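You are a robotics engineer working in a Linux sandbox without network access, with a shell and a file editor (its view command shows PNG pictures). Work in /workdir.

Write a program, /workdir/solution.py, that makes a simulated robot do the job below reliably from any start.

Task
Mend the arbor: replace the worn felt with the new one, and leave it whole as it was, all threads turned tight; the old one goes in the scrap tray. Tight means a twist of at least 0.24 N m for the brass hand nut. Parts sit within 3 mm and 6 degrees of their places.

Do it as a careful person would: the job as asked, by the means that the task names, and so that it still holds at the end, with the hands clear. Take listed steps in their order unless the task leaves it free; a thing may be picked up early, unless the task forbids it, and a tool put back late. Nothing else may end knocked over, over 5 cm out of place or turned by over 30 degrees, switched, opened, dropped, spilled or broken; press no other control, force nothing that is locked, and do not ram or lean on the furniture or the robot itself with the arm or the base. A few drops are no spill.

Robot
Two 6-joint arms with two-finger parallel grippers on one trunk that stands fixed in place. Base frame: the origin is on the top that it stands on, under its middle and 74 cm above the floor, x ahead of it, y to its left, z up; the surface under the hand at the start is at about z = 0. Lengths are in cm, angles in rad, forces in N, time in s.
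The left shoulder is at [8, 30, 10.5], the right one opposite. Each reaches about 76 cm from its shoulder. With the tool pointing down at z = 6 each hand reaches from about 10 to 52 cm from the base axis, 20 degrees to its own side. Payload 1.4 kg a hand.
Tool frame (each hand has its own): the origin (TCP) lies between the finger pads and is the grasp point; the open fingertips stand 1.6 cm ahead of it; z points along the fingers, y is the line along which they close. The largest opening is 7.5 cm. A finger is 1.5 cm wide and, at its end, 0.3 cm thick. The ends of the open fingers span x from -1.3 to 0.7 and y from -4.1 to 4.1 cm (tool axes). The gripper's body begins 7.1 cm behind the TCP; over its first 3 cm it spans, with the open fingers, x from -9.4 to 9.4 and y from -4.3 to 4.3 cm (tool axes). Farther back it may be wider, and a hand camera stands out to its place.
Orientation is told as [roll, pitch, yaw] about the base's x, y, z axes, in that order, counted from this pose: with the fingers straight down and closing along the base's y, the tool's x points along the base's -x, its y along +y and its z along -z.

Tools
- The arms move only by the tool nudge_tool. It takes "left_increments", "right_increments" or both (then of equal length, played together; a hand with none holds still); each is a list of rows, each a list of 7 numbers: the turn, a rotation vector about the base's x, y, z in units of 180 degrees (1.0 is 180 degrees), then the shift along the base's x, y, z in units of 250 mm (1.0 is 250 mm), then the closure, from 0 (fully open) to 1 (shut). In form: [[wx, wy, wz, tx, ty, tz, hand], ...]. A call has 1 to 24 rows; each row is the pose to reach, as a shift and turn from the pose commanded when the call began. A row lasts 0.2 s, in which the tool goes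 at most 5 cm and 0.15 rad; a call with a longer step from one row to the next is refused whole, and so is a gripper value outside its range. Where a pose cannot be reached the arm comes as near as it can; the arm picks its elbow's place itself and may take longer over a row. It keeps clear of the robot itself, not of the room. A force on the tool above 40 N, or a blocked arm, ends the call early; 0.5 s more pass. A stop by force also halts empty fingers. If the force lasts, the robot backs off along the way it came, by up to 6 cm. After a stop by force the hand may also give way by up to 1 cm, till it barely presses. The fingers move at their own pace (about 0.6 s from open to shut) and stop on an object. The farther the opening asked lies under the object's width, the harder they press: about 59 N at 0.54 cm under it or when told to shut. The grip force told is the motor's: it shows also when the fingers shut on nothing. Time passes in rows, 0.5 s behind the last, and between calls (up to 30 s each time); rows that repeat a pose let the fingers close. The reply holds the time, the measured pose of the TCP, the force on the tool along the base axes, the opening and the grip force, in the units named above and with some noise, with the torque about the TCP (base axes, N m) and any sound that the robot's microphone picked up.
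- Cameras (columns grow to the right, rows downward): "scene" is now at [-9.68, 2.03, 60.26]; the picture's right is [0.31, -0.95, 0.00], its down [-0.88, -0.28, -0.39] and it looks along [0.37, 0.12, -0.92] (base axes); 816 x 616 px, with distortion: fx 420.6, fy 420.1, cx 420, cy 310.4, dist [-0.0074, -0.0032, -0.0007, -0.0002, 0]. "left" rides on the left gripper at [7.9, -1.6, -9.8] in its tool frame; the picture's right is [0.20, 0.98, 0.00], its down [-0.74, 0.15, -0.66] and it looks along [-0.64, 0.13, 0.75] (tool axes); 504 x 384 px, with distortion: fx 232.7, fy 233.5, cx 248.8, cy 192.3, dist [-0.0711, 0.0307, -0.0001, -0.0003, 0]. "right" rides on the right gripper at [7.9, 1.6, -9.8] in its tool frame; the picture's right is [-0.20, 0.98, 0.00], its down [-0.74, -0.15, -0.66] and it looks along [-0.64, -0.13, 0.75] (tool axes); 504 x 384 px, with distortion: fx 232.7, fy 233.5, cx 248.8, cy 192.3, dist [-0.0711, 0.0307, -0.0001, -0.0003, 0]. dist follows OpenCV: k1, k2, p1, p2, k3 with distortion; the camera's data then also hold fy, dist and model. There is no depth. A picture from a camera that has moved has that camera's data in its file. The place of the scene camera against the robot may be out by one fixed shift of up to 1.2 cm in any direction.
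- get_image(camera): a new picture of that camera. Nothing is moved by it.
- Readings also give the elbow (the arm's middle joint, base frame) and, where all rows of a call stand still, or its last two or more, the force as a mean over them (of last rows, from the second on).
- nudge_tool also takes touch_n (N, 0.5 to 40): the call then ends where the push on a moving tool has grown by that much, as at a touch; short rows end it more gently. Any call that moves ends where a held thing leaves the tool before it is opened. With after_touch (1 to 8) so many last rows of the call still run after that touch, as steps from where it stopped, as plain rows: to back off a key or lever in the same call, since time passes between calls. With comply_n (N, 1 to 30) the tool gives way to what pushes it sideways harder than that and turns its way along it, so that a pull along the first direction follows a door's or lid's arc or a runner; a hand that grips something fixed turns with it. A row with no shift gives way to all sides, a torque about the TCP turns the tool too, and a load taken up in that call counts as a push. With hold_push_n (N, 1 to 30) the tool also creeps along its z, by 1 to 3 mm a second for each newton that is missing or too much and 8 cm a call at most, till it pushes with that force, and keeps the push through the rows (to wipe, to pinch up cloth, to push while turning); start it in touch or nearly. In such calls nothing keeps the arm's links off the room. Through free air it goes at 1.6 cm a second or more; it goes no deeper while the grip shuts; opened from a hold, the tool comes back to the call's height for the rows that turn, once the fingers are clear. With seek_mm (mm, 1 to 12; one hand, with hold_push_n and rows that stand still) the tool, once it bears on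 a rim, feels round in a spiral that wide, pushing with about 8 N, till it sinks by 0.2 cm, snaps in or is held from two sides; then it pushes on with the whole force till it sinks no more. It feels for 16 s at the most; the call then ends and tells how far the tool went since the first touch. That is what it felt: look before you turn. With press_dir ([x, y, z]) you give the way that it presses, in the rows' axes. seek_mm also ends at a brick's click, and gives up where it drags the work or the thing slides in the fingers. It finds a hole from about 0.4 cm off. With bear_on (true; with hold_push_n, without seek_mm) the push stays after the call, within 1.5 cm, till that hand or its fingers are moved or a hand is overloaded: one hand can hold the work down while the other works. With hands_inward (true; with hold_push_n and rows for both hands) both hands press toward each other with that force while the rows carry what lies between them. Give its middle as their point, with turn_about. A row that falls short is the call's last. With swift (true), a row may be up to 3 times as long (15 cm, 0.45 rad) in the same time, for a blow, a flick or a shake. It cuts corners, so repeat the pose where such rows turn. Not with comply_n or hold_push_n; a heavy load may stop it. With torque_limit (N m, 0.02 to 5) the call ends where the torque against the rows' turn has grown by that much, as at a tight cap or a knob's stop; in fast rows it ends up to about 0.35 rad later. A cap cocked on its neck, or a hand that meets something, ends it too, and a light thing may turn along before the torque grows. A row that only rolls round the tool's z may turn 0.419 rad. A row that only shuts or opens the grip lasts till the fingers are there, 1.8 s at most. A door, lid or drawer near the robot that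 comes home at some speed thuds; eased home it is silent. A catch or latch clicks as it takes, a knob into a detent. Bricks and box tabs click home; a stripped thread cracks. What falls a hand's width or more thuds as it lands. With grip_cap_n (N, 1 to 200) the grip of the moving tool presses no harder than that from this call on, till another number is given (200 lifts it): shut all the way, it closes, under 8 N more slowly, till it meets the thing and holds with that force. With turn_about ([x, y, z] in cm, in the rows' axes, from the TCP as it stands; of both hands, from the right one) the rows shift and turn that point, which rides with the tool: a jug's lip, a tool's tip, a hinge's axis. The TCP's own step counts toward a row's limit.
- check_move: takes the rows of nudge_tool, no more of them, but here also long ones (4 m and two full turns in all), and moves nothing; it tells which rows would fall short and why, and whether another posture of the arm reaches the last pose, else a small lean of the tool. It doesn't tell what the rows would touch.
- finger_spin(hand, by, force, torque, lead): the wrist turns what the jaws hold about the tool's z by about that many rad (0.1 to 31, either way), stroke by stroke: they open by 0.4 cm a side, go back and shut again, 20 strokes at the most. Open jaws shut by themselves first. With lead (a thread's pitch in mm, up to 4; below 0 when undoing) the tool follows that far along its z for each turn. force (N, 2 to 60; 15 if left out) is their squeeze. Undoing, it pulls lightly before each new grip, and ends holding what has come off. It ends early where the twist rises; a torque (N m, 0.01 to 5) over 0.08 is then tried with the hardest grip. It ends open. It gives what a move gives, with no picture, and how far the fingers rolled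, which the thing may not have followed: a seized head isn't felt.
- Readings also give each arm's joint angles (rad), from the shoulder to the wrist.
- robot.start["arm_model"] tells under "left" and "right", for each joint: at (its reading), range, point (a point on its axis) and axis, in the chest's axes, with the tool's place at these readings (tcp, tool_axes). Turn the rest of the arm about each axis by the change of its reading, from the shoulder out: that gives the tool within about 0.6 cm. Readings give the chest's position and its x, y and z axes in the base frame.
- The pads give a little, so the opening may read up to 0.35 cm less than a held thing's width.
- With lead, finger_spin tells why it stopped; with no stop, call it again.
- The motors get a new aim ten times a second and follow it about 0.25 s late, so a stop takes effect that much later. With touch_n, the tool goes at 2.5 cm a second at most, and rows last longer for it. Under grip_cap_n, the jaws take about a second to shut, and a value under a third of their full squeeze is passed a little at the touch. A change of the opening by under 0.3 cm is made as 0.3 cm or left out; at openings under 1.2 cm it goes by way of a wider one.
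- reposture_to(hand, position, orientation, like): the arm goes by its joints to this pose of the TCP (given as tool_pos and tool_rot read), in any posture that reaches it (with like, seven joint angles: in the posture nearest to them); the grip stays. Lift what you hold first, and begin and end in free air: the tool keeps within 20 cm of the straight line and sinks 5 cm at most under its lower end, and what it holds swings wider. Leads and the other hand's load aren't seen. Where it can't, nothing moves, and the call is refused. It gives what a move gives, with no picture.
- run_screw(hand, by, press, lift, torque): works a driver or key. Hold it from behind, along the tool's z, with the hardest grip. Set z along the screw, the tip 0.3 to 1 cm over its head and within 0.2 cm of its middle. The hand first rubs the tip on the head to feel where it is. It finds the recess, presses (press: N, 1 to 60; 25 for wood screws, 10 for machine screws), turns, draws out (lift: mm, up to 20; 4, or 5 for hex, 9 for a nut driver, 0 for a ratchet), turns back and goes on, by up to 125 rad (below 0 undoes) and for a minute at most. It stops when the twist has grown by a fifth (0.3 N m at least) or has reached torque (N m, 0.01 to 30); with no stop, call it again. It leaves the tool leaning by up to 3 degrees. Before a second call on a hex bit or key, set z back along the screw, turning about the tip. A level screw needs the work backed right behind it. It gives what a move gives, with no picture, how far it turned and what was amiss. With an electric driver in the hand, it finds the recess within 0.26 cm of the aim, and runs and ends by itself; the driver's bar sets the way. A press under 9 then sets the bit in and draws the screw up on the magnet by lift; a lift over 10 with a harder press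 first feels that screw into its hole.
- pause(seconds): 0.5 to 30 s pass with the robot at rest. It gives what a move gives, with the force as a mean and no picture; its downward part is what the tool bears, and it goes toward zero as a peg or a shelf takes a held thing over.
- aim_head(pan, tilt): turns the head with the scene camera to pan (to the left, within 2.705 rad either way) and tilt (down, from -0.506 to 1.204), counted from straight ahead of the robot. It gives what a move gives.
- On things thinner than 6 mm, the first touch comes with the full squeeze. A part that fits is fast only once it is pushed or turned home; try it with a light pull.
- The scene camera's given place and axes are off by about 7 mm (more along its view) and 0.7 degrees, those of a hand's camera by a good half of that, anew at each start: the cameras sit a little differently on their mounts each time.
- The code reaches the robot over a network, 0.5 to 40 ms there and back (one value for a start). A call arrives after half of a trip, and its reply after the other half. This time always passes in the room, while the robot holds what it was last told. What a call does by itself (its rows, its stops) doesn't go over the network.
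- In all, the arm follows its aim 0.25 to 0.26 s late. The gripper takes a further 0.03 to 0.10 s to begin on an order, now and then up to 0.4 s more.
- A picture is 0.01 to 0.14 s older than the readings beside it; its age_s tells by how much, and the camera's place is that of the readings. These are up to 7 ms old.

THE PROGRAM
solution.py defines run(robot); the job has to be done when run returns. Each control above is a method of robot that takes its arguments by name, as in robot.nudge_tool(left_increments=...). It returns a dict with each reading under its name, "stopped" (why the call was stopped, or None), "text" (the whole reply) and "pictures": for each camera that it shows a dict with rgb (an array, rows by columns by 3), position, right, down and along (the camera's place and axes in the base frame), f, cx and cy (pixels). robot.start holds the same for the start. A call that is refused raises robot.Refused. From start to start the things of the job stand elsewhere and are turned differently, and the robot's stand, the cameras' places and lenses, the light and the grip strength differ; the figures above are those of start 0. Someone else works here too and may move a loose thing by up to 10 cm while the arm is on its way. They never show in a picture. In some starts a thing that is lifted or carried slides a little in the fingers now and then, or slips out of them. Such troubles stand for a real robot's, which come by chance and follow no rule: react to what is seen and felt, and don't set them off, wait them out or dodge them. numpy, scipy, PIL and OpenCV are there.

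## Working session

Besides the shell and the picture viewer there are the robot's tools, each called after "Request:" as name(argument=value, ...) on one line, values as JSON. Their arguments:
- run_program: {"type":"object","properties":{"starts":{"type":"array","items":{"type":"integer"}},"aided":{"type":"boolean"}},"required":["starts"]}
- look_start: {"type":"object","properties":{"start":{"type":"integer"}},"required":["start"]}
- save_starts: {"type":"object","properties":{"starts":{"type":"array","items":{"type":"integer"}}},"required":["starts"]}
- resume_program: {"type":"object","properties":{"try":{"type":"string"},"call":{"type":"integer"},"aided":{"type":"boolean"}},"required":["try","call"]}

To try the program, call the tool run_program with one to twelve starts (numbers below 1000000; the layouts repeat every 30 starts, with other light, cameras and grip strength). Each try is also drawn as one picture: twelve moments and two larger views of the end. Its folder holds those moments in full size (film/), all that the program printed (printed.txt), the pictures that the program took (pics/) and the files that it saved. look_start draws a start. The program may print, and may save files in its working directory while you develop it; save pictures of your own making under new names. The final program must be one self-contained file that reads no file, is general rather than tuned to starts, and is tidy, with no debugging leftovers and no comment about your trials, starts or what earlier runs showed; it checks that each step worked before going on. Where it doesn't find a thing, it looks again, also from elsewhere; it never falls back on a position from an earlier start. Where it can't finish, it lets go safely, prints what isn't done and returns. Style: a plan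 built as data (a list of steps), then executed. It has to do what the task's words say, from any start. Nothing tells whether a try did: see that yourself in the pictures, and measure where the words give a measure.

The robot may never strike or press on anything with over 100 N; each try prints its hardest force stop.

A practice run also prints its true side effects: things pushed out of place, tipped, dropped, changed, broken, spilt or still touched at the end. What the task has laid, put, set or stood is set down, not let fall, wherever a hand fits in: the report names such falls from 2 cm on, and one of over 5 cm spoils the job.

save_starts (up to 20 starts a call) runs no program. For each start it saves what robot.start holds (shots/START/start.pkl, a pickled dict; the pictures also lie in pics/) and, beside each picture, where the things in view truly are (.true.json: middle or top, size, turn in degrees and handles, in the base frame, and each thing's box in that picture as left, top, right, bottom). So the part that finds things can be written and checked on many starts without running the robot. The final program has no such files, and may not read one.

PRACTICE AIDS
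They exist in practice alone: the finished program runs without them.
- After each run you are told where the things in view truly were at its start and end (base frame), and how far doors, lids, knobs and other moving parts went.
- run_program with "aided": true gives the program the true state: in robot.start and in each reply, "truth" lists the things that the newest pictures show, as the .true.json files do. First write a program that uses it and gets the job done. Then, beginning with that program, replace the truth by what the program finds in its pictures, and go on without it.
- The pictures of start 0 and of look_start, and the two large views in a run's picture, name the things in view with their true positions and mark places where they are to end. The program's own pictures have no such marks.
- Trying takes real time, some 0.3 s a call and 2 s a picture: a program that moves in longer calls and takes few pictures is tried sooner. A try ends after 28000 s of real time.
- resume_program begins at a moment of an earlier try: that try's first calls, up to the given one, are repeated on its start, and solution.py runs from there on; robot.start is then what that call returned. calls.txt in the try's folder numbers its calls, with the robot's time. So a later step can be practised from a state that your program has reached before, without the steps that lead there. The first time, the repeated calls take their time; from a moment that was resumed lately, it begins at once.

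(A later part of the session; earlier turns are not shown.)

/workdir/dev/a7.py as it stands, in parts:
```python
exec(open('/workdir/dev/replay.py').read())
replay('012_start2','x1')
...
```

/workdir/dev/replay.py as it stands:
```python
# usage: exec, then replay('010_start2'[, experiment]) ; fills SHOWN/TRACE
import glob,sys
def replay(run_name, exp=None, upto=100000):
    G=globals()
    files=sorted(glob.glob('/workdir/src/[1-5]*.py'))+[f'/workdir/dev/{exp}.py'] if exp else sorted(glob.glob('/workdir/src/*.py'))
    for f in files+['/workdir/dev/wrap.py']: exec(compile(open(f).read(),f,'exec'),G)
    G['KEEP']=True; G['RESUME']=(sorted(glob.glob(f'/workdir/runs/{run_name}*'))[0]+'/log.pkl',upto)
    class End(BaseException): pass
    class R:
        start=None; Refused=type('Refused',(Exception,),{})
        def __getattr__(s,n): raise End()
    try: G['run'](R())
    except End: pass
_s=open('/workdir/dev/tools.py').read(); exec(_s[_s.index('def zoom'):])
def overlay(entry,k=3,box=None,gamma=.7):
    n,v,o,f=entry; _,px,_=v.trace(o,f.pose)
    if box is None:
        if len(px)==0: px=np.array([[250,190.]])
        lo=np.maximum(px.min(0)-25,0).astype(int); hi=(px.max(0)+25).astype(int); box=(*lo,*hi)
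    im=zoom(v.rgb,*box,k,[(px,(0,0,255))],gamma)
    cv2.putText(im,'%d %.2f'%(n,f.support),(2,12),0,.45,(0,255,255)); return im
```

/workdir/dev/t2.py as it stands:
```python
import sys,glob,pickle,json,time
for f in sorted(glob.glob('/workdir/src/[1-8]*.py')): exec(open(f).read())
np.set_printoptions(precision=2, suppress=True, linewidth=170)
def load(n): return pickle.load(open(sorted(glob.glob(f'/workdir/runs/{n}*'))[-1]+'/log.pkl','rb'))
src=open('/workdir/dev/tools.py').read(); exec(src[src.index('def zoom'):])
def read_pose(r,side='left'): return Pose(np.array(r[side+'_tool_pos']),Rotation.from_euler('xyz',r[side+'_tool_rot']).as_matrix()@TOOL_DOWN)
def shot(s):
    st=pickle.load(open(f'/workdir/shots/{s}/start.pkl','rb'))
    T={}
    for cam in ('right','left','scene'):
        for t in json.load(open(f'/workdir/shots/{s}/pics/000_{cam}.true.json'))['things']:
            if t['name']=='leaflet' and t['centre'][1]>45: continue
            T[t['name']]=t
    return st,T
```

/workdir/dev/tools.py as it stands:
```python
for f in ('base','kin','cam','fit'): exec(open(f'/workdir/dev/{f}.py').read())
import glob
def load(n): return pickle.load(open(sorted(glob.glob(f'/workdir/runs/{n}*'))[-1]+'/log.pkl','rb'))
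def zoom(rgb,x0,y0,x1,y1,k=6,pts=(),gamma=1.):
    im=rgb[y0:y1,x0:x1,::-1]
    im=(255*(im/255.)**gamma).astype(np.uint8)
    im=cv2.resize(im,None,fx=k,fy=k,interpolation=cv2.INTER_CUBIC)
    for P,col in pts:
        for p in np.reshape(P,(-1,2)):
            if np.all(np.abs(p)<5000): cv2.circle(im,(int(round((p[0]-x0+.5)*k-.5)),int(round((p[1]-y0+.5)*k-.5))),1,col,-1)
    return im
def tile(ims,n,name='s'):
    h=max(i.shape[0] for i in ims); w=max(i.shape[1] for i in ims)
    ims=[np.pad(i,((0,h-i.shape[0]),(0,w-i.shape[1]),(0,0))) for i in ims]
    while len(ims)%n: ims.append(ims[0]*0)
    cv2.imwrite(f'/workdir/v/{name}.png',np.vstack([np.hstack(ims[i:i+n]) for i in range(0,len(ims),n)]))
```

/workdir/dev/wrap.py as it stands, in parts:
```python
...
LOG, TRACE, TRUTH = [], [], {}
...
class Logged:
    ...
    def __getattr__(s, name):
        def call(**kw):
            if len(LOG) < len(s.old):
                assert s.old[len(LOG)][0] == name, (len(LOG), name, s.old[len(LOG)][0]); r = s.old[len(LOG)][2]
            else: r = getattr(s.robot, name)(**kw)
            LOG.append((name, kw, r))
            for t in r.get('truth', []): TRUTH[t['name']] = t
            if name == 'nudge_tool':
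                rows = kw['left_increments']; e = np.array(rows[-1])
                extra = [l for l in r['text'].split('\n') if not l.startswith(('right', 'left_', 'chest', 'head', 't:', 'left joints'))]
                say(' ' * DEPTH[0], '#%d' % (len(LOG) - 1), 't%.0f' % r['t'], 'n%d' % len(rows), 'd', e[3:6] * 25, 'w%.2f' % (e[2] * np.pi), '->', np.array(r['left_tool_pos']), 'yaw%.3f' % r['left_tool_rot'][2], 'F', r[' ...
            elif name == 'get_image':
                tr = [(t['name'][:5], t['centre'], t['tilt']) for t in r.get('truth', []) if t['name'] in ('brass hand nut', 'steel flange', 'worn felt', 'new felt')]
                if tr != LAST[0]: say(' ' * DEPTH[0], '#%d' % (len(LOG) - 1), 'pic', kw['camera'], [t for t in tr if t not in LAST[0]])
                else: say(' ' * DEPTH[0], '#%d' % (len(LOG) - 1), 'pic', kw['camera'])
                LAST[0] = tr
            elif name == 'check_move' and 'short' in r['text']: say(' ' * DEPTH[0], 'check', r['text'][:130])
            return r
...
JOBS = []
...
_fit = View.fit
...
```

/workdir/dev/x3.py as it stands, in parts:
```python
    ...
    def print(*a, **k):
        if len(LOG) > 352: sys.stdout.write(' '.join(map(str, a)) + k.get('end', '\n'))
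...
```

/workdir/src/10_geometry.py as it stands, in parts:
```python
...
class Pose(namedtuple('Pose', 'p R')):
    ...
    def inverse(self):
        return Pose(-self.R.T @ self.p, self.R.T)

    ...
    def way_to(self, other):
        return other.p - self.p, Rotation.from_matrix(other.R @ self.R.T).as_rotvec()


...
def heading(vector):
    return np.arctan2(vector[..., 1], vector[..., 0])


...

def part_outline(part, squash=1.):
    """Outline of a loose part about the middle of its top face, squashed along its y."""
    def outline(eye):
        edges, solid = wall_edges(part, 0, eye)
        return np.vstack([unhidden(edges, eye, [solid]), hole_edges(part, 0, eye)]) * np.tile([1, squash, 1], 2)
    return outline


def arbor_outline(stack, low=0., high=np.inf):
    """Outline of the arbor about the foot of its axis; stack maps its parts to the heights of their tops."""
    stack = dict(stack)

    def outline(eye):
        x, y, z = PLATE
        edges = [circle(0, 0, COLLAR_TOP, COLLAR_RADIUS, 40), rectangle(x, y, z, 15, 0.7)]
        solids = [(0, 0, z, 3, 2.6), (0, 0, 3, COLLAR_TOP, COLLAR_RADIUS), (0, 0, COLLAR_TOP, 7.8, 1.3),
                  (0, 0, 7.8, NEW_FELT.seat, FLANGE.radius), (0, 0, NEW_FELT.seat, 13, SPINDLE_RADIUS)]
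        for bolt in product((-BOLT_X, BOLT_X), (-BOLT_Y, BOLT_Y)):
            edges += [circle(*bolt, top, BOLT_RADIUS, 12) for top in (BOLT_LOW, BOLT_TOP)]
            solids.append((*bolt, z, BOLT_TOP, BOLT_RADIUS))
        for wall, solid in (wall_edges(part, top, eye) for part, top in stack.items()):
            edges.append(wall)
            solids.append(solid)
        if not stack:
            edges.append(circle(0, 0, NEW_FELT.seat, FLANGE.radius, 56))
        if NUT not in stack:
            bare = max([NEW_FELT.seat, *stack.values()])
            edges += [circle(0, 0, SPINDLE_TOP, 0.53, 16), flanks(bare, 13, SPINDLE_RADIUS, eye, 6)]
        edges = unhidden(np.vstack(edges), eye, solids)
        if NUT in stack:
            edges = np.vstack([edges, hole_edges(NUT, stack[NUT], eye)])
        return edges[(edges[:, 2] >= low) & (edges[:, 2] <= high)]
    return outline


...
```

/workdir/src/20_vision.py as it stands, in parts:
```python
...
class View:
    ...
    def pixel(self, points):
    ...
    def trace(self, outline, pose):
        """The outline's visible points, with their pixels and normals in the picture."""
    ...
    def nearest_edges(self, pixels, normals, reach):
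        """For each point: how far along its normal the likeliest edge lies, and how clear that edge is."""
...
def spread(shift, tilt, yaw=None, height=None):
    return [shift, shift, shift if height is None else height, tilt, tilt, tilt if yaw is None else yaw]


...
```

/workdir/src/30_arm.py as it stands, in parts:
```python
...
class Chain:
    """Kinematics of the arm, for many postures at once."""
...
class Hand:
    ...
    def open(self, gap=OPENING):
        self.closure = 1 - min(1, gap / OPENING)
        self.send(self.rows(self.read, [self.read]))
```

```bash
cd /workdir; cat > /tmp/a.py <<'E'
exec(open('/workdir/dev/t2.py').read())
np.set_printoptions(precision=3)
L=load('026_start4')
ch=Chain(L[0][2])
for i,(n,kw,r) in enumerate(L[:20]):
    if n=='nudge_tool':
        P=read_pose(r); print(i,r['left_joint angles'],ch.inverse(P.p[None],P.R[None])[0], [l for l in r['text'].split('\n') if 'reach' in l])
E
python3 /tmp/a.py; grep -n "reach" runs/026_start[056]/trace.txt | cut -c1-300 | head; grep -n -A32 "enter_spindle 1.60" runs/026_start5/trace.txt | cut -c1-170 | head -70
```

```text
2 [0.007, 0.449, 0.0, 1.307, 1.408, 1.569, 0.007] [[0.007 0.448 1.308 1.408 1.569 0.008]] []
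3 [1.061, 0.026, 0.0, 1.632, 1.482, 1.567, -0.009] [[ 1.062  0.027  1.63   1.483  1.567 -0.008]] []
6 [1.061, 0.026, 0.0, 1.632, 1.482, 1.567, -0.007] [[ 1.06   0.026  1.631  1.482  1.567 -0.008]] []
7 [1.007, 0.024, 0.0, 1.641, 1.529, 1.546, -0.026] [[ 1.008  0.025  1.64   1.529  1.546 -0.025]] ['left hand out of reach, approached as far as the arm can: row 1 (row 1: joint 4 at its end (1 is at the shoulder); short by 0.4 cm and 0.017 rad)']
10 [1.009, 0.024, 0.0, 1.641, 1.529, 1.546, -0.026] [[ 1.008  0.026  1.639  1.531  1.545 -0.025]] []
11 [0.998, 0.023, 0.0, 1.646, 1.531, 1.541, -0.028] [[ 0.998  0.024  1.643  1.532  1.54  -0.026]] ['left hand out of reach, approached as far as the arm can: row 1 (row 1: joint 4 at its end (1 is at the shoulder); short by 0.4 cm and 0.017 rad)']
14 [0.998, 0.023, 0.0, 1.646, 1.531, 1.541, -0.026] [[ 1.     0.023  1.644  1.531  1.543 -0.025]] []
15 [0.991, 0.014, 0.0, 1.655, 1.529, 1.534, -0.033] [[ 0.992  0.014  1.653  1.53   1.535 -0.033]] []
18 [0.991, 0.014, 0.0, 1.655, 1.529, 1.534, -0.033] [[ 0.992  0.014  1.653  1.529  1.535 -0.033]] []
19 [0.99, 0.014, 0.0, 1.655, 1.529, 1.534, -0.035] [[ 0.989  0.015  1.654  1.53   1.533 -0.035]] []
332:enter_spindle 1.60
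333- travel (18.79,8.33,17.10,1.60)
334-   #193 t327 n8 d [  1.88 -12.8   10.17] w0.49 -> [18.83  5.79 17.71] yaw0.590 F [-2.1, 4.3, -5.2] Mz -0.03 gap 3.53
335-    #194 pic left [('brass', [19.1, 7.0, 16.3], 0)]
336-   grasp [-0.3   0.04  0.23] tilt[ 1.3 -0.3] [(0.85, 116)]
337-   arbor [-0.12  0.07 -0.1 ] tilt[ 0.2 -0.3] [(0.8, 294)] tool [18.79  8.37 17.18]
338-   #195 t330 n12 d [-0.28 -0.25 -1.39] w-0.01 -> [18.65  5.47 16.3 ] yaw0.585 F [0.5, -1.2, -0.4] Mz 0.0 gap 3.53
339-    #196 pic left [('brass', [18.9, 6.7, 14.9], 1)]
340-   grasp [-0.31  0.05  0.25] tilt[ 1.7 -0.3] [(0.84, 116)]
341-   arbor [-0.1   0.08 -0.09] tilt[ 0.1 -0.1] [(0.82, 260)] tool [18.57  8.08 15.77]
342-   #197 t333 n11 d [-0.07  0.1   0.05] w-0.00 -> [18.49  5.63 16.32] yaw0.581 F [-0.5, 0.8, -1.5] Mz 0.02 gap 3.53
343-    #198 pic left [('brass', [18.8, 6.9, 15.0], 2)]
344-   grasp [-0.3   0.06  0.23] tilt[ 1.4 -0.3] [(0.85, 116)]
345-   arbor [-0.16  0.06 -0.11] tilt[ 0.2 -0.2] [(0.81, 260)] tool [18.42  8.21 15.82]
346-   #199 t336 n11 d [ 0.04 -0.07 -0.04] w0.00 -> [18.65  5.45 16.26] yaw0.583 F [0.3, -0.7, -1.4] Mz 0.01 gap 3.53
347-    #200 pic left [('brass', [18.8, 6.6, 14.9], 2)]
348-   grasp [-0.3   0.06  0.23] tilt[ 1.4 -0.2] [(0.87, 116)]
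349-   arbor [-0.05  0.08 -0.1 ] tilt[ 0.2 -0.1] [(0.82, 260)] tool [18.58  8.02 15.74]
350-   #201 t338 n11 d [-0.01  0.14  0.05] w0.00 -> [18.61  5.64 16.38] yaw0.585 F [0.3, -0.4, 0.5] Mz 0.03 gap 3.53
351-    #202 pic left [('brass', [18.9, 6.9, 15.0], 2)]
352-   grasp [-0.31  0.06  0.24] tilt[ 1.6 -0. ] [(0.84, 116)]
353-   arbor [-0.13  0.04 -0.1 ] tilt[ 0.2 -0.2] [(0.85, 262)] tool [18.55  8.2  15.86]
354-   #203 t341 n11 d [-0.06 -0.08 -0.07] w-0.00 -> [18.58  5.53 16.27] yaw0.583 F [0.9, 0.5, -1.9] Mz 0.02 gap 3.53
355-  #204 t345 n16 d [ 0.01 -0.01 -0.95] w0.00 -> [18.54  5.51 15.71] yaw0.582 F [1.9, -1.3, 2.6] Mz 0.0 gap 3.53
356-   #205 pic left [('brass', [18.8, 6.7, 14.4], 2)]
357-  grasp [-0.25  0.06  0.18] tilt[1.  0.1] [(0.87, 116)]
358-  arbor [-0.12  0.05 -0.14] tilt[ 0.2 -0.1] [(0.84, 256)] tool [18.47  8.1  15.2 ]
359-  #206 t346 n3 d [-0.01  0.01  1.  ] w-0.00 -> [18.48  5.57 16.27] yaw0.583 F [-1.2, 0.6, -2.0] Mz 0.0 gap 3.53
360-    #207 pic left [('brass', [18.8, 6.8, 14.9], 2)]
361-   grasp [-0.28  0.06  0.22] tilt[1.4 0.1] [(0.88, 116)]
362-   arbor [-0.14  0.07 -0.1 ] tilt[ 0.1 -0.2] [(0.81, 259)] tool [18.41  8.15 15.74]
363-   #208 t349 n11 d [0.07 0.01 0.02] w0.00 -> [18.63  5.53 16.39] yaw0.584 F [1.6, -0.8, -0.3] Mz -0.01 gap 3.53
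364-    #209 pic left [('brass', [18.9, 6.8, 15.0], 2)]
--
408:enter_spindle 1.60
409- travel (18.79,8.33,17.10,1.60)
410-   #231 t381 n1 d [0.23 0.18 0.3 ] w0.00 -> [18.75  5.7  17.52] yaw0.585 F [0.9, 1.0, -2.5] Mz 0.01 gap 3.53
411-    #232 pic left [('brass', [19.0, 6.9, 16.2], 1)]
412-   grasp [-0.29  0.06  0.22] tilt[1.5 0.2] [(0.87, 116)]
413-   arbor [-0.11  0.09 -0.06] tilt[ 0.2 -0.2] [(0.81, 278)] tool [18.69  8.26 17.02]
414-   #233 t384 n12 d [-0.13 -0.11 -1.21] w0.00 -> [18.54  5.68 16.41] yaw0.585 F [-1.1, 0.5, -2.9] Mz 0.01 gap 3.53
415-    #234 pic left [('brass', [18.8, 6.9, 15.0], 1)]
416-   grasp [-0.31  0.06  0.25] tilt[1.8 0.2] [(0.82, 116)]
417-   arbor [-0.06  0.09 -0.1 ] tilt[ 0.1 -0.2] [(0.8, 261)] tool [18.49  8.26 15.88]
418-   #235 t387 n11 d [ 0.05 -0.09 -0.07] w-0.00 -> [18.67  5.55 16.4 ] yaw0.585 F [0.3, 0.6, -1.3] Mz 0.02 gap 3.53
419-    #236 pic left [('brass', [18.9, 6.8, 15.0], 2)]
420-   grasp [-0.3   0.06  0.24] tilt[1.8 0.2] [(0.83, 116)]
421-   arbor [-0.16  0.04 -0.1 ] tilt[ 0.2 -0.2] [(0.81, 262)] tool [18.59  8.11 15.87]
422-   #237 t390 n11 d [-0.13 -0.   -0.07] w-0.00 -> [18.58  5.49 16.29] yaw0.583 F [1.6, -0.6, -0.2] Mz -0.01 gap 3.53
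423-    #238 pic left [('brass', [18.8, 6.7, 14.9], 2)]
424-   grasp [-0.29  0.06  0.23] tilt[1.6 0.3] [(0.89, 116)]
425-   arbor [-0.11  0.08 -0.08] tilt[ 0.2 -0.2] [(0.81, 258)] tool [18.5   8.08 15.76]
426-   #239 t393 n11 d [0.01 0.09 0.04] w0.00 -> [18.55  5.59 16.38] yaw0.585 F [0.8, -0.8, -1.1] Mz 0.0 gap 3.53
427-    #240 pic left [('brass', [18.8, 6.8, 15.0], 2)]
428-   grasp [-0.3   0.06  0.24] tilt[1.7 0.2] [(0.87, 116)]
429-   arbor [-0.1   0.07 -0.07] tilt[ 0.1 -0.2] [(0.83, 259)] tool [18.5   8.16 15.87]
430-  #241 t396 n16 d [ 0.01 -0.01 -0.95] w0.00 -> [18.59  5.62 15.72] yaw0.583 F [0.8, -1.0, 1.9] Mz -0.01 gap 3.53
431-   #242 pic left [('brass', [18.8, 6.8, 14.4], 2)]
432-  grasp [-0.28  0.06  0.21] tilt[1.3 0.3] [(0.85, 116)]
433-  arbor [-0.09  0.07 -0.12] tilt[ 0.2 -0.2] [(0.84, 256)] tool [18.5   8.2  15.22]
434-  #243 t398 n3 d [-0.01  0.01  1.  ] w-0.00 -> [18.51  5.66 16.36] yaw0.583 F [0.1, 0.2, -2.8] Mz 0.02 gap 3.53
435-    #244 pic left [('brass', [18.8, 6.9, 15.0], 2)]
436-   grasp [-0.31  0.06  0.25] tilt[1.8 0.3] [(0.83, 116)]
437-   arbor [-0.11  0.12 -0.06] tilt[ 0.2 -0.3] [(0.81, 260)] tool [18.45  8.28 15.88]
438-   #245 t401 n11 d [ 0.05 -0.12 -0.04] w0.00 -> [18.61  5.56 16.39] yaw0.589 F [-1.2, -0.7, -2.1] Mz -0.04 gap 3.53
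439-    #246 pic left [('brass', [18.9, 6.8, 15.0], 2)]
440-   grasp [-0.32  0.07  0.26] tilt[1.9 0.3] [(0.82, 116)]
--
470:enter_spindle 1.60
471- travel (18.79,8.33,17.10,1.60)
```

```bash
cd /workdir; cat > /tmp/a.py <<'E'
exec(open('/workdir/dev/replay.py').read())
replay('026_start5',upto=200)
j=JOBS[0]; h=j.hand
print('told',h.told_mount.p,'fit',h.mount.p,np.degrees(h.told_mount.way_to(h.mount)[1]))
e=[x for x in SHOWN if x[0]==198]
m=[x for x in SHOWN if x[0]==4]
print([x[3].support for x in m],[ (x[3].pose.inverse@h.told_mount).p for x in m])
best=max(m,key=lambda x:x[3].support)
ims=[overlay(best,2,(0,84,504,384)),overlay(e[0],5,(190,90,350,230)),overlay(e[1],3,(130,0,400,230))]
tile(ims,2)
E
python3 /tmp/a.py 2>&1 | tail -5
```

```text
calls 201 real 13 cpu 14 troubles []
told [ 7.81 -1.73 -9.71] fit [  8.32  -1.67 -10.06] [-0.09  0.02  0.11]
[0.9098360655737705, 0.9098360655737705, 0.9098360655737705] [array([  8.32,  -1.67, -10.06]), array([  8.32,  -1.67, -10.06]), array([  8.32,  -1.67, -10.06])]
```

View /workdir/v/s.png

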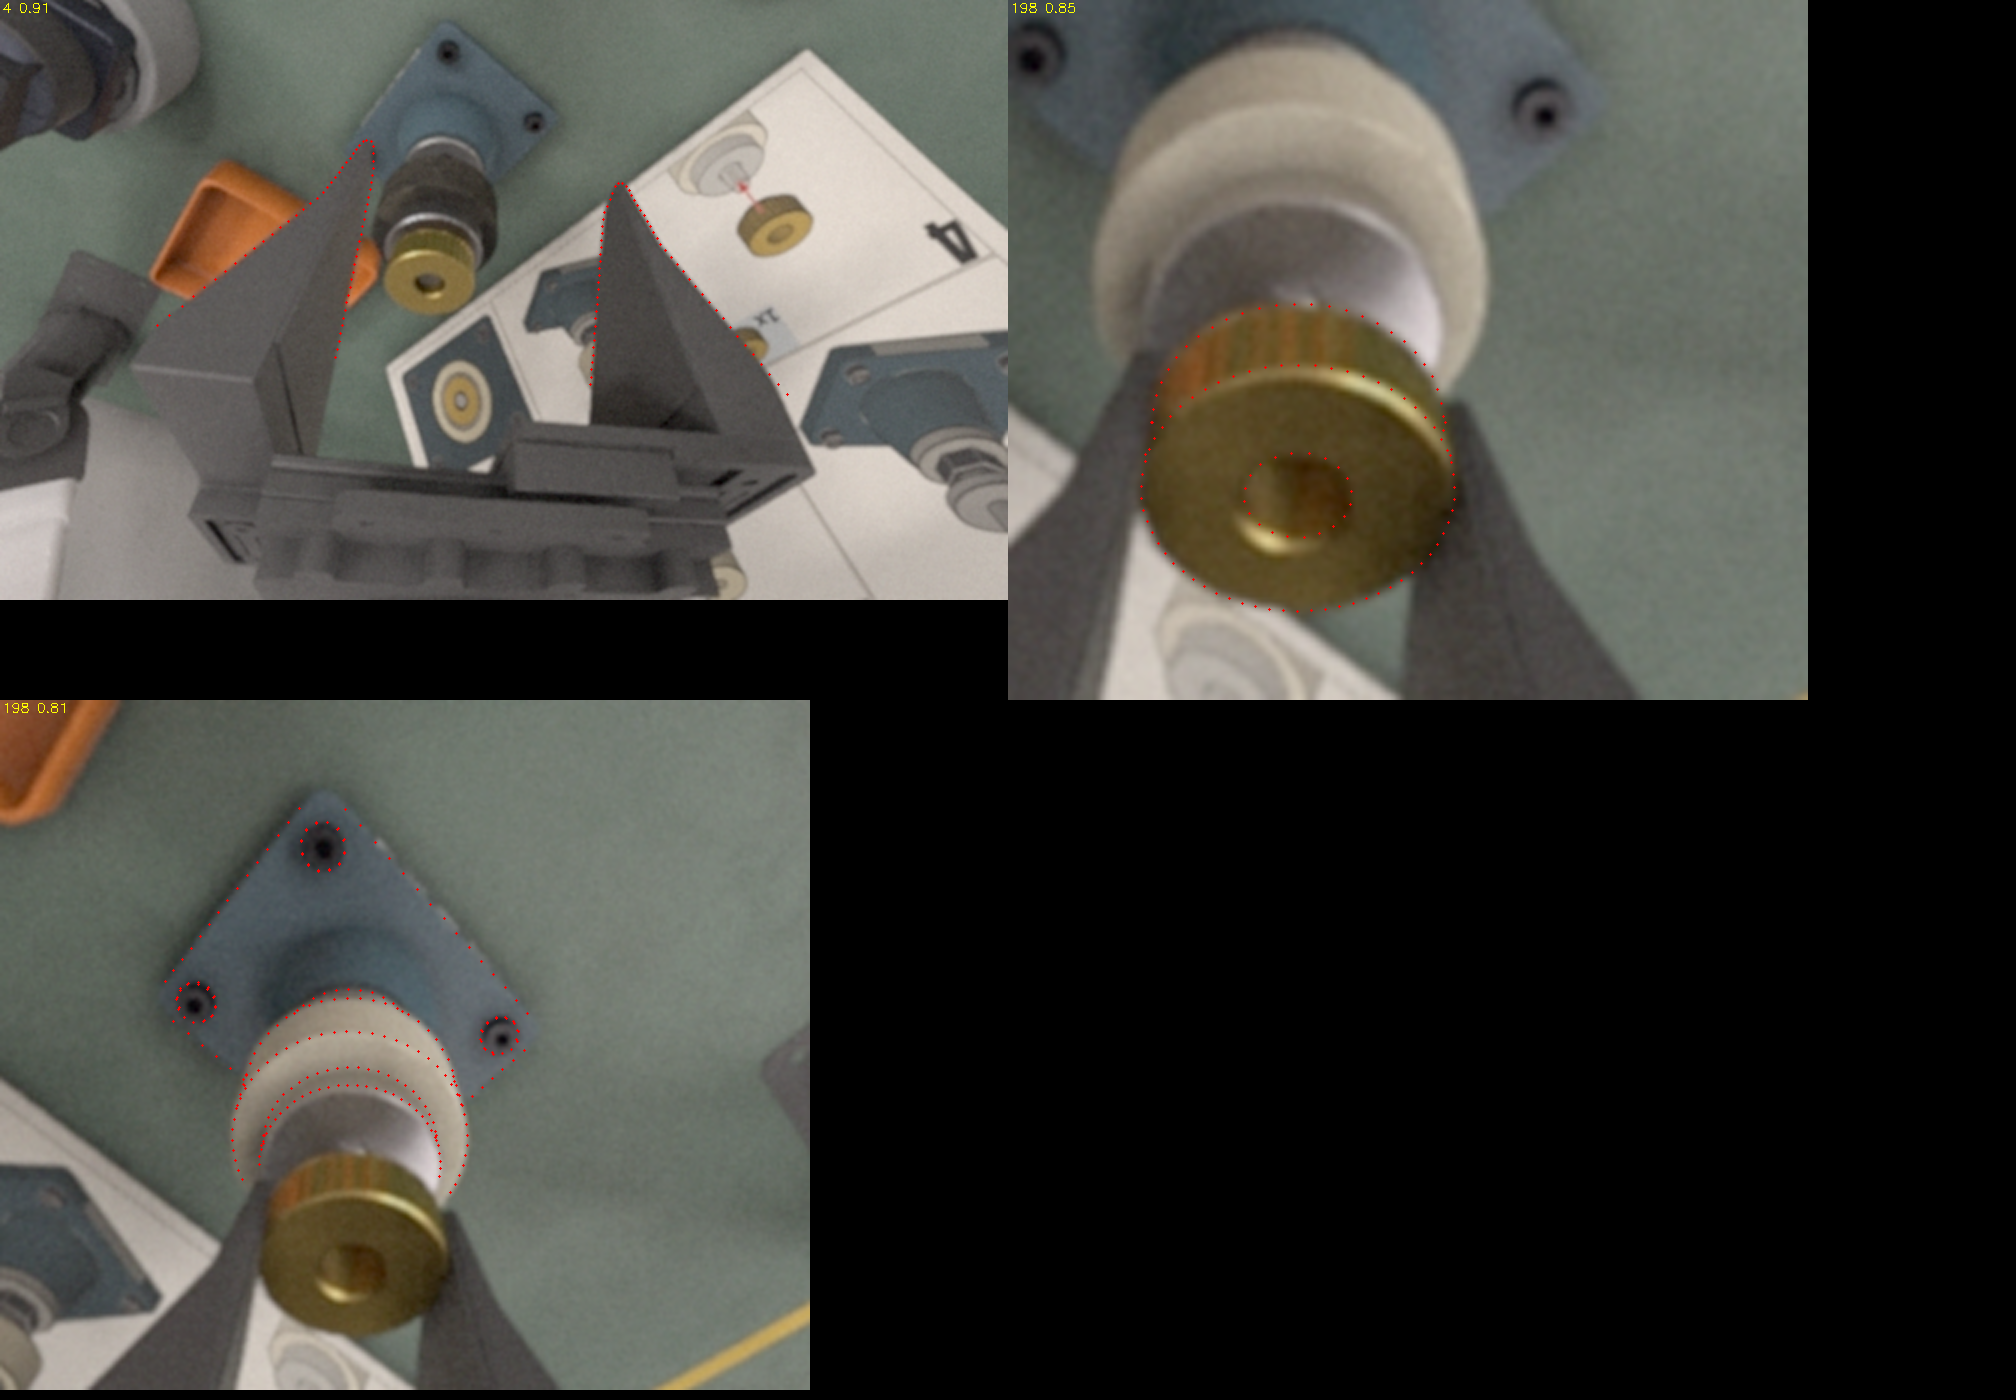

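```bash
cd /workdir; cat > /tmp/a.py <<'E'
exec(open('/workdir/dev/replay.py').read())
for name,exp in [('015_start2','x4'),('026_start0',None),('026_start5',None),('026_start6',None)]:
    replay(name,exp,upto=100 if exp is None else 100)
    # gauge fits: outline is part_outline (nut) following an arbor fit in the same call
    out=[]
    for k in range(1,len(SHOWN)):
        n,v,o,f=SHOWN[k]
        if SHOWN[k-1][0]==n and 'part_outline' in o.__qualname__ and 'arbor_outline' in SHOWN[k-1][2].__qualname__ and abs(f.pose.p[2]-14.4)<1 :
            d=np.linalg.norm(f.pose.p-v.pose.p)
            if d>13: continue
            g=_fit(v,o,f.pose,[.4,.4,.4,.005,.005,.005])
            g2=_fit(v,o,f.pose,[.4,.4,.4,.08,.08,.005])
            ray=(f.pose.p-v.pose.p)/d
            pts,px,nr=v.trace(o,f.pose); off,cl=v.nearest_edges(px,nr,3)
            loc=f.pose.inverse(pts); eye=f.pose.inverse(v.pose.p); near=(loc[:,:2]@eye[:2])/np.linalg.norm(eye[:2])/np.linalg.norm(loc[:,:2],axis=1)
            c=v.pixel(f.pose(np.c_[0*loc[:,:2],loc[:,2]])); sg=np.sign(((px-c)*nr).sum(1)); off=off*sg
            r=np.linalg.norm(loc[:,:2],axis=1)
            groups=[(r>1)&(loc[:,2]>-.1)&(near>.5),(r>1)&(loc[:,2]>-.1)&(near<-.5),(r>1)&(loc[:,2]>-.1)&(abs(near)<=.5),(r>1)&(loc[:,2]<-1.3),(r<1)&(near>0),(r<1)&(near<0)]
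            out.append([(g.pose.p-f.pose.p)@ray,(g2.pose.p-f.pose.p)@ray,np.degrees(np.linalg.norm(f.pose.way_to(g2.pose)[1]))]+[np.median(off[m]) for m in groups])
    out=np.array(out); print(name,len(out),'\n mean',out.mean(0),'\n sd  ',out.std(0))
E
python3 /tmp/a.py 2>&1 | grep -v "^calls\|^unscrew"
```

```text
/tmp/a.py:20: RuntimeWarning: Mean of empty slice.
  out=np.array(out); print(name,len(out),'\n mean',out.mean(0),'\n sd  ',out.std(0))
numpy/_core/_methods.py:144: RuntimeWarning: invalid value encountered in scalar divide
  ret = ret.dtype.type(ret / rcount)
numpy/_core/_methods.py:222: RuntimeWarning: Degrees of freedom <= 0 for slice
  ret = _var(a, axis=axis, dtype=dtype, out=out, ddof=ddof,
numpy/_core/_methods.py:180: RuntimeWarning: invalid value encountered in divide
  arrmean = um.true_divide(arrmean, div, out=arrmean,
numpy/_core/_methods.py:214: RuntimeWarning: invalid value encountered in scalar divide
  ret = ret.dtype.type(ret / rcount)
015_start2 12 
 mean [-0.01  0.01  0.59  0.12  0.1  -0.1  -0.04  0.11  0.15] 
 sd   [0.01 0.01 0.16 0.04 0.06 0.05 0.03 0.23 0.07]
Not done: unscrew the nut and lay it aside; take off the flange and lay it aside; put the worn felt in the scrap tray; put the new felt on the spindle; put the flange back; screw the nut down; tighten the nut; take the hand away
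026_start0 5 
 mean [ 0.    0.03  0.88  0.19  0.16 -0.18 -0.13  0.06  0.11] 
 sd   [0.02 0.02 0.14 0.06 0.06 0.09 0.04 0.35 0.1 ]
026_start5 0 
 mean nan 
 sd   nan
026_start6 12 
 mean [-0.    0.03  0.8   0.14  0.21 -0.19 -0.06 -0.1   0.03] 
 sd   [0.   0.01 0.16 0.04 0.06 0.07 0.09 0.37 0.1 ]
```

```bash
cd /workdir; sed -i 's/if d>13: continue/if d>14: continue/' /tmp/a.py; python3 /tmp/a.py 2>&1 | grep -v "^calls\|^unscrew\|^Not"; grep -n "grasp\|arbor\|gauge" runs/026_start5/trace.txt | cut -c1-150 | awk 'NR%3==0' | head -60
```

```text
015_start2 12 
 mean [-0.01  0.01  0.59  0.12  0.1  -0.1  -0.04  0.11  0.15] 
 sd   [0.01 0.01 0.16 0.04 0.06 0.05 0.03 0.23 0.07]
026_start0 12 
 mean [ 0.01  0.04  0.98  0.2   0.18 -0.2  -0.13  0.05  0.12] 
 sd   [0.01 0.02 0.24 0.05 0.07 0.08 0.06 0.29 0.11]
026_start5 12 
 mean [-0.01  0.04  1.09  0.21  0.29 -0.22 -0.08  0.01 -0.05] 
 sd   [0.02 0.02 0.12 0.04 0.07 0.06 0.07 0.29 0.11]
026_start6 12 
 mean [-0.    0.03  0.8   0.14  0.21 -0.19 -0.06 -0.1   0.03] 
 sd   [0.   0.01 0.16 0.04 0.06 0.07 0.09 0.37 0.1 ]
25:    arbor [ 0.02 -0.13  0.04] tilt[-0.1  0.2] [(0.85, 270)] tool [18.88  8.26 17.03]
30:   gauge 13.93 [(0.9, 116)]
49:    arbor [-0.05 -0.07  0.04] tilt[-0.   0.1] [(0.83, 264)] tool [19.08  8.31 14.3 ]
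60:   gauge 14.20 [(0.85, 115)]
79:    arbor [0.04 0.03 0.04] tilt[ 0. -0.] [(0.85, 267)] tool [19.14  8.28 14.67]
90:   gauge 14.46 [(0.85, 116)]
109:    arbor [-0.02 -0.03  0.02] tilt[0.1 0.1] [(0.86, 268)] tool [18.9   8.29 14.92]
120:   gauge 14.74 [(0.84, 114)]
146:    arbor [-0.01 -0.05  0.02] tilt[0.  0.1] [(0.85, 268)] tool [18.91  8.17 15.17]
164: grasp [-0.14  0.03  0.31] tilt[ 0.4 -0.1] [(0.86, 116)]
184:   grasp [-0.16  0.01  0.75] tilt[0.6 0. ] [(0.84, 120)]
204:   arbor [-0.15  0.04  0.02] tilt[ 0.2 -0.1] [(0.79, 245)] tool [18.72  8.57 10.63]
218: grasp [-0.19 -0.   -0.08] tilt[ 0.5 -0.4] [(0.8, 117)]
250:   arbor [-0.08 -0.01 -0.05] tilt[0.1 0. ] [(0.93, 180)] tool [19.04  8.4  17.22]
257:   grasp [-0.33 -0.02 -0.38] tilt[ 0.1 -0.9] [(0.93, 117)]
262:  arbor [-0.    0.06 -0.05] tilt[-0.  0.] [(0.96, 158)] tool [18.62  8.72 14.97]
286:  grasp [-0.18  0.01  0.79] tilt[ 1.7 -0.3] [(0.82, 120)]
295:   grasp [-0.24  0.03  0.89] tilt[ 1.5 -0.5] [(0.79, 121)]
300:   arbor [-0.05  0.14  0.06] tilt[ 0.2 -0.2] [(0.91, 191)] tool [18.65  8.56 15.83]
309:  arbor [-0.14  0.12  0.12] tilt[ 0.2 -0.2] [(0.86, 217)] tool [18.56  8.65 15.57]
336:   grasp [-0.3   0.04  0.23] tilt[ 1.3 -0.3] [(0.85, 116)]
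341:   arbor [-0.1   0.08 -0.09] tilt[ 0.1 -0.1] [(0.82, 260)] tool [18.57  8.08 15.77]
348:   grasp [-0.3   0.06  0.23] tilt[ 1.4 -0.2] [(0.87, 116)]
353:   arbor [-0.13  0.04 -0.1 ] tilt[ 0.2 -0.2] [(0.85, 262)] tool [18.55  8.2  15.86]
361:   grasp [-0.28  0.06  0.22] tilt[1.4 0.1] [(0.88, 116)]
366:   arbor [-0.13  0.06 -0.06] tilt[ 0.2 -0.2] [(0.8, 261)] tool [18.54  8.11 15.89]
373:   grasp [-0.28  0.06  0.21] tilt[1.3 0.1] [(0.86, 116)]
378:  arbor [-0.15  0.03 -0.11] tilt[ 0.2 -0.2] [(0.81, 255)] tool [18.46  8.04 15.22]
385:   grasp [-0.33  0.06  0.27] tilt[2.  0.2] [(0.82, 116)]
390:   arbor [-0.09  0.12 -0.06] tilt[ 0.2 -0.2] [(0.78, 259)] tool [18.42  8.16 15.9 ]
397:   grasp [-0.31  0.06  0.24] tilt[1.7 0.2] [(0.84, 116)]
403:  arbor [-0.17  0.03 -0.13] tilt[ 0.2 -0.2] [(0.81, 255)] tool [18.52  8.1  15.19]
416:   grasp [-0.31  0.06  0.25] tilt[1.8 0.2] [(0.82, 116)]
421:   arbor [-0.16  0.04 -0.1 ] tilt[ 0.2 -0.2] [(0.81, 262)] tool [18.59  8.11 15.87]
428:   grasp [-0.3   0.06  0.24] tilt[1.7 0.2] [(0.87, 116)]
433:  arbor [-0.09  0.07 -0.12] tilt[ 0.2 -0.2] [(0.84, 256)] tool [18.5   8.2  15.22]
440:   grasp [-0.32  0.07  0.26] tilt[1.9 0.3] [(0.82, 116)]
445:   arbor [-0.16  0.1  -0.08] tilt[ 0.2 -0.3] [(0.78, 259)] tool [18.46  8.12 15.79]
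452:   grasp [-0.28  0.06  0.21] tilt[1.3 0.3] [(0.89, 116)]
457:   arbor [-0.11  0.08 -0.07] tilt[ 0.2 -0.2] [(0.82, 261)] tool [18.6   8.1  15.78]
464:  grasp [-0.26  0.06  0.19] tilt[1.2 0.3] [(0.85, 116)]
475:   arbor [-0.13  0.06 -0.07] tilt[ 0.2 -0.2] [(0.78, 280)] tool [18.73  8.23 17.05]
482:   grasp [-0.29  0.06  0.23] tilt[1.5 0.3] [(0.85, 116)]
487:   arbor [-0.18  0.02 -0.11] tilt[ 0.2 -0.2] [(0.82, 261)] tool [18.46  8.13 15.84]
495:  grasp [-0.26  0.06  0.19] tilt[1.3 0.3] [(0.87, 116)]
500:   arbor [-0.13  0.08 -0.07] tilt[ 0.1 -0.3] [(0.8, 259)] tool [18.38  8.13 15.82]
507:   grasp [-0.3   0.06  0.24] tilt[1.7 0.4] [(0.82, 116)]
512:   arbor [-0.13  0.11 -0.09] tilt[ 0.2 -0.2] [(0.8, 258)] tool [18.47  8.19 15.73]
520:  grasp [-0.24  0.06  0.17] tilt[1.1 0.3] [(0.84, 116)]
525:   arbor [-0.13  0.07 -0.1 ] tilt[ 0.2 -0.2] [(0.8, 261)] tool [18.46  8.18 15.88]
532:   grasp [-0.28  0.06  0.21] tilt[1.5 0.3] [(0.83, 116)]
537:   arbor [-0.16  0.07 -0.11] tilt[ 0.2 -0.2] [(0.82, 260)] tool [18.43  8.22 15.69]
545:  grasp [-0.23  0.06  0.15] tilt[0.9 0.3] [(0.88, 116)]
554:  gauge 14.86 [(0.79, 108)]
573:   arbor [-0.05  0.09 -0.07] tilt[ 0.1 -0.2] [(0.8, 270)] tool [18.66  8.1  14.63]
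584:  gauge 14.57 [(0.82, 107)]
603:   arbor [-0.01  0.1  -0.06] tilt[ 0.1 -0.2] [(0.8, 267)] tool [18.66  8.16 14.18]
614:  gauge 14.30 [(0.86, 109)]
633:   arbor [-0.07  0.05 -0.08] tilt[ 0.1 -0.1] [(0.78, 268)] tool [18.61  8.18 14.1 ]
644:  gauge 14.06 [(0.88, 110)]
```

```bash
cd /workdir; cat > /tmp/a.py <<'E'
exec(open('/workdir/dev/replay.py').read())
for name,exp in [('015_start2','x4'),('026_start5',None),('026_start6',None)]:
    replay(name,exp,upto=330)
    j=JOBS[0]; res={}
    for k in range(1,len(SHOWN)):
        n,v,o,f=SHOWN[k]
        if SHOWN[k-1][0]==n and 'arbor_outline' in o.__qualname__ and 'part_outline' in SHOWN[k-1][2].__qualname__:
            _,v0,o0,f0=SHOWN[k-1]
            P=f.pose.inverse@v.pose@v0.pose.inverse@f0.pose
            T=[t for t in LOG[n][2]['truth'] if t['name'] in ('brass hand nut','steel flange','new felt') and np.hypot(t['centre'][0]-19,t['centre'][1]-7)<1.5]
            t=max(T,key=lambda t:t['centre'][2]); h={'b':1.9,'s':1.1,'n':2.5}[t['name'][0]]
            c=P([0,0,-h/2])
            res.setdefault(t['name'],[]).append(np.r_[c-(np.array(t['centre'])-[19,7,0]),np.degrees(P.R[:2,2]),t['tilt'],np.degrees(f.pose.R[:2,2]),np.degrees(heading(f.pose.R[:,0]))])
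    for k,a in res.items(): a=np.array(a); print(name,k,len(a),a.mean(0),a.std(0)[:3])
E
python3 /tmp/a.py 2>&1 | grep -v "^calls\|^unscrew\|^Not\|^screw"
```

```text
 19, in call
    assert s.old[len(LOG)][0] == name, (len(LOG), name, s.old[len(LOG)][0]); r = s.old[len(LOG)][2]
           ^^^^^^^^^^^^^^^^^^^^^^^^^^
AssertionError: (176, 'nudge_tool', 'get_image')

015_start2 new felt 8 [ 0.06 -0.04 -0.05 -0.1   0.03  0.38  0.13 -0.06 -0.13] [0.03 0.03 0.03]
026_start5 new felt 4 [ 0.03  0.02  0.1  -0.26 -0.17  1.    0.01 -0.01 -0.02] [0.03 0.04 0.03]
026_start5 steel flange 4 [ 0.14 -0.12 -0.21 -0.68  0.31  0.75  0.16 -0.15 -0.05] [0.03 0.02 0.02]
026_start5 brass hand nut 49 [ 0.17  0.2  -0.24 -0.03  0.08  1.84  0.18 -0.19 -0.05] [0.04 0.03 0.04]
026_start6 new felt 4 [ 0.05 -0.02 -0.02 -0.18  0.1   0.5   0.01 -0.11 -0.32] [0.04 0.02 0.02]
026_start6 steel flange 5 [ 0.12 -0.14 -0.19 -0.16  0.15  1.    0.05  0.19 -0.31] [0.03 0.03 0.04]
026_start6 brass hand nut 6 [ 0.15  0.07 -0.2  -0.4  -0.1   1.33  0.15  0.03 -0.3 ] [0.03 0.04 0.03]
```

```bash
cd /workdir; cat > /tmp/a.py <<'E'
exec(open('/workdir/dev/replay.py').read())
for name,exp in [('026_start5',None),('026_start6',None)]:
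    replay(name,exp)
    j=JOBS[0]; res={}
    for k in range(1,len(SHOWN)):
        n,v,o,f=SHOWN[k]
        if SHOWN[k-1][0]!=n: continue
        a,b=SHOWN[k-1],SHOWN[k]
        if 'arbor_outline' in b[2].__qualname__ and 'part_outline' in a[2].__qualname__: kind='held'; arb,prt=b,a
        elif 'arbor_outline' in a[2].__qualname__ and 'part_outline' in b[2].__qualname__: kind='gauge'; arb,prt=a,b
        else: continue
        _,v,o,f=arb
        stack={c.cell_contents.__class__:c.cell_contents for c in o.__closure__}[dict]
        key=kind+' '+','.join(p.name[:3] for p in stack)
        d=np.linalg.norm(f.pose([0,0,13.4])-v.pose.p); ray=(f.pose([0,0,13.4])-v.pose.p)/d
        if d>16.5: continue
        hub=f.pose([0,0,13.4])
        row=[]
        for lo,hi in ((0,2),(0,6),(8,12.1),(0,12.1)):
            g=_fit(v,arbor_outline(stack,lo,hi),f.pose,spread(.5,.001),None,hub)
            row.append((g.pose([0,0,13.4])-hub)@ray)
        _,v2,o2,f2=prt
        g=_fit(v2,o2,f2.pose,[.4,.4,.4,.001,.001,.001]); r2=(f2.pose.p-v2.pose.p); row.append((g.pose.p-f2.pose.p)@r2/np.linalg.norm(r2))
        res.setdefault(key,[]).append(row)
    for k,a in res.items(): a=np.array(a); print(name,k,len(a),a.mean(0),a.std(0))
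E
python3 /tmp/a.py 2>&1 | grep -v "^calls\|^unscrew\|^Not\|^screw"
```

```text
The arbor is mended.
026_start5 gauge wor,ste,bra 13 [-0.01 -0.01  0.03 -0.   -0.02] [0.01 0.01 0.01 0.   0.02]
026_start5 held  4 [ 0.03  0.02 -0.1   0.01 -0.01] [0.01 0.02 0.01 0.01 0.  ]
026_start5 gauge new 1 [-0.   -0.   -0.15 -0.15 -0.01] [0. 0. 0. 0. 0.]
026_start5 held new 4 [ 0.06  0.06 -0.11 -0.03  0.01] [0.02 0.02 0.01 0.   0.  ]
026_start5 gauge new,ste 1 [0.09 0.08 0.3  0.22 0.19] [0. 0. 0. 0. 0.]
026_start5 held new,ste 49 [ 0.12  0.12 -0.11  0.03  0.  ] [0.02 0.02 0.02 0.01 0.01]
026_start5 gauge new,ste,bra 16 [ 0.08  0.08 -0.06  0.01  0.14] [0.04 0.03 0.03 0.01 0.04]
The arbor is mended.
026_start6 gauge wor,ste,bra 13 [-0.01 -0.01  0.02 -0.   -0.01] [0.01 0.01 0.01 0.   0.  ]
026_start6 held  4 [ 0.01  0.   -0.03  0.   -0.01] [0.   0.01 0.02 0.   0.  ]
026_start6 gauge new 1 [-0.01 -0.01 -0.11 -0.07 -0.03] [0. 0. 0. 0. 0.]
026_start6 held new 5 [ 0.02  0.02 -0.06 -0.01  0.  ] [0.01 0.01 0.01 0.   0.  ]
026_start6 gauge new,ste 1 [0.06 0.05 0.05 0.06 0.55] [0. 0. 0. 0. 0.]
026_start6 held new,ste 6 [ 0.09  0.08 -0.05  0.01  0.01] [0.01 0.01 0.01 0.   0.01]
026_start6 gauge new,ste,bra 16 [ 0.08  0.07 -0.05  0.01  0.06] [0.02 0.02 0.02 0.01 0.02]
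```

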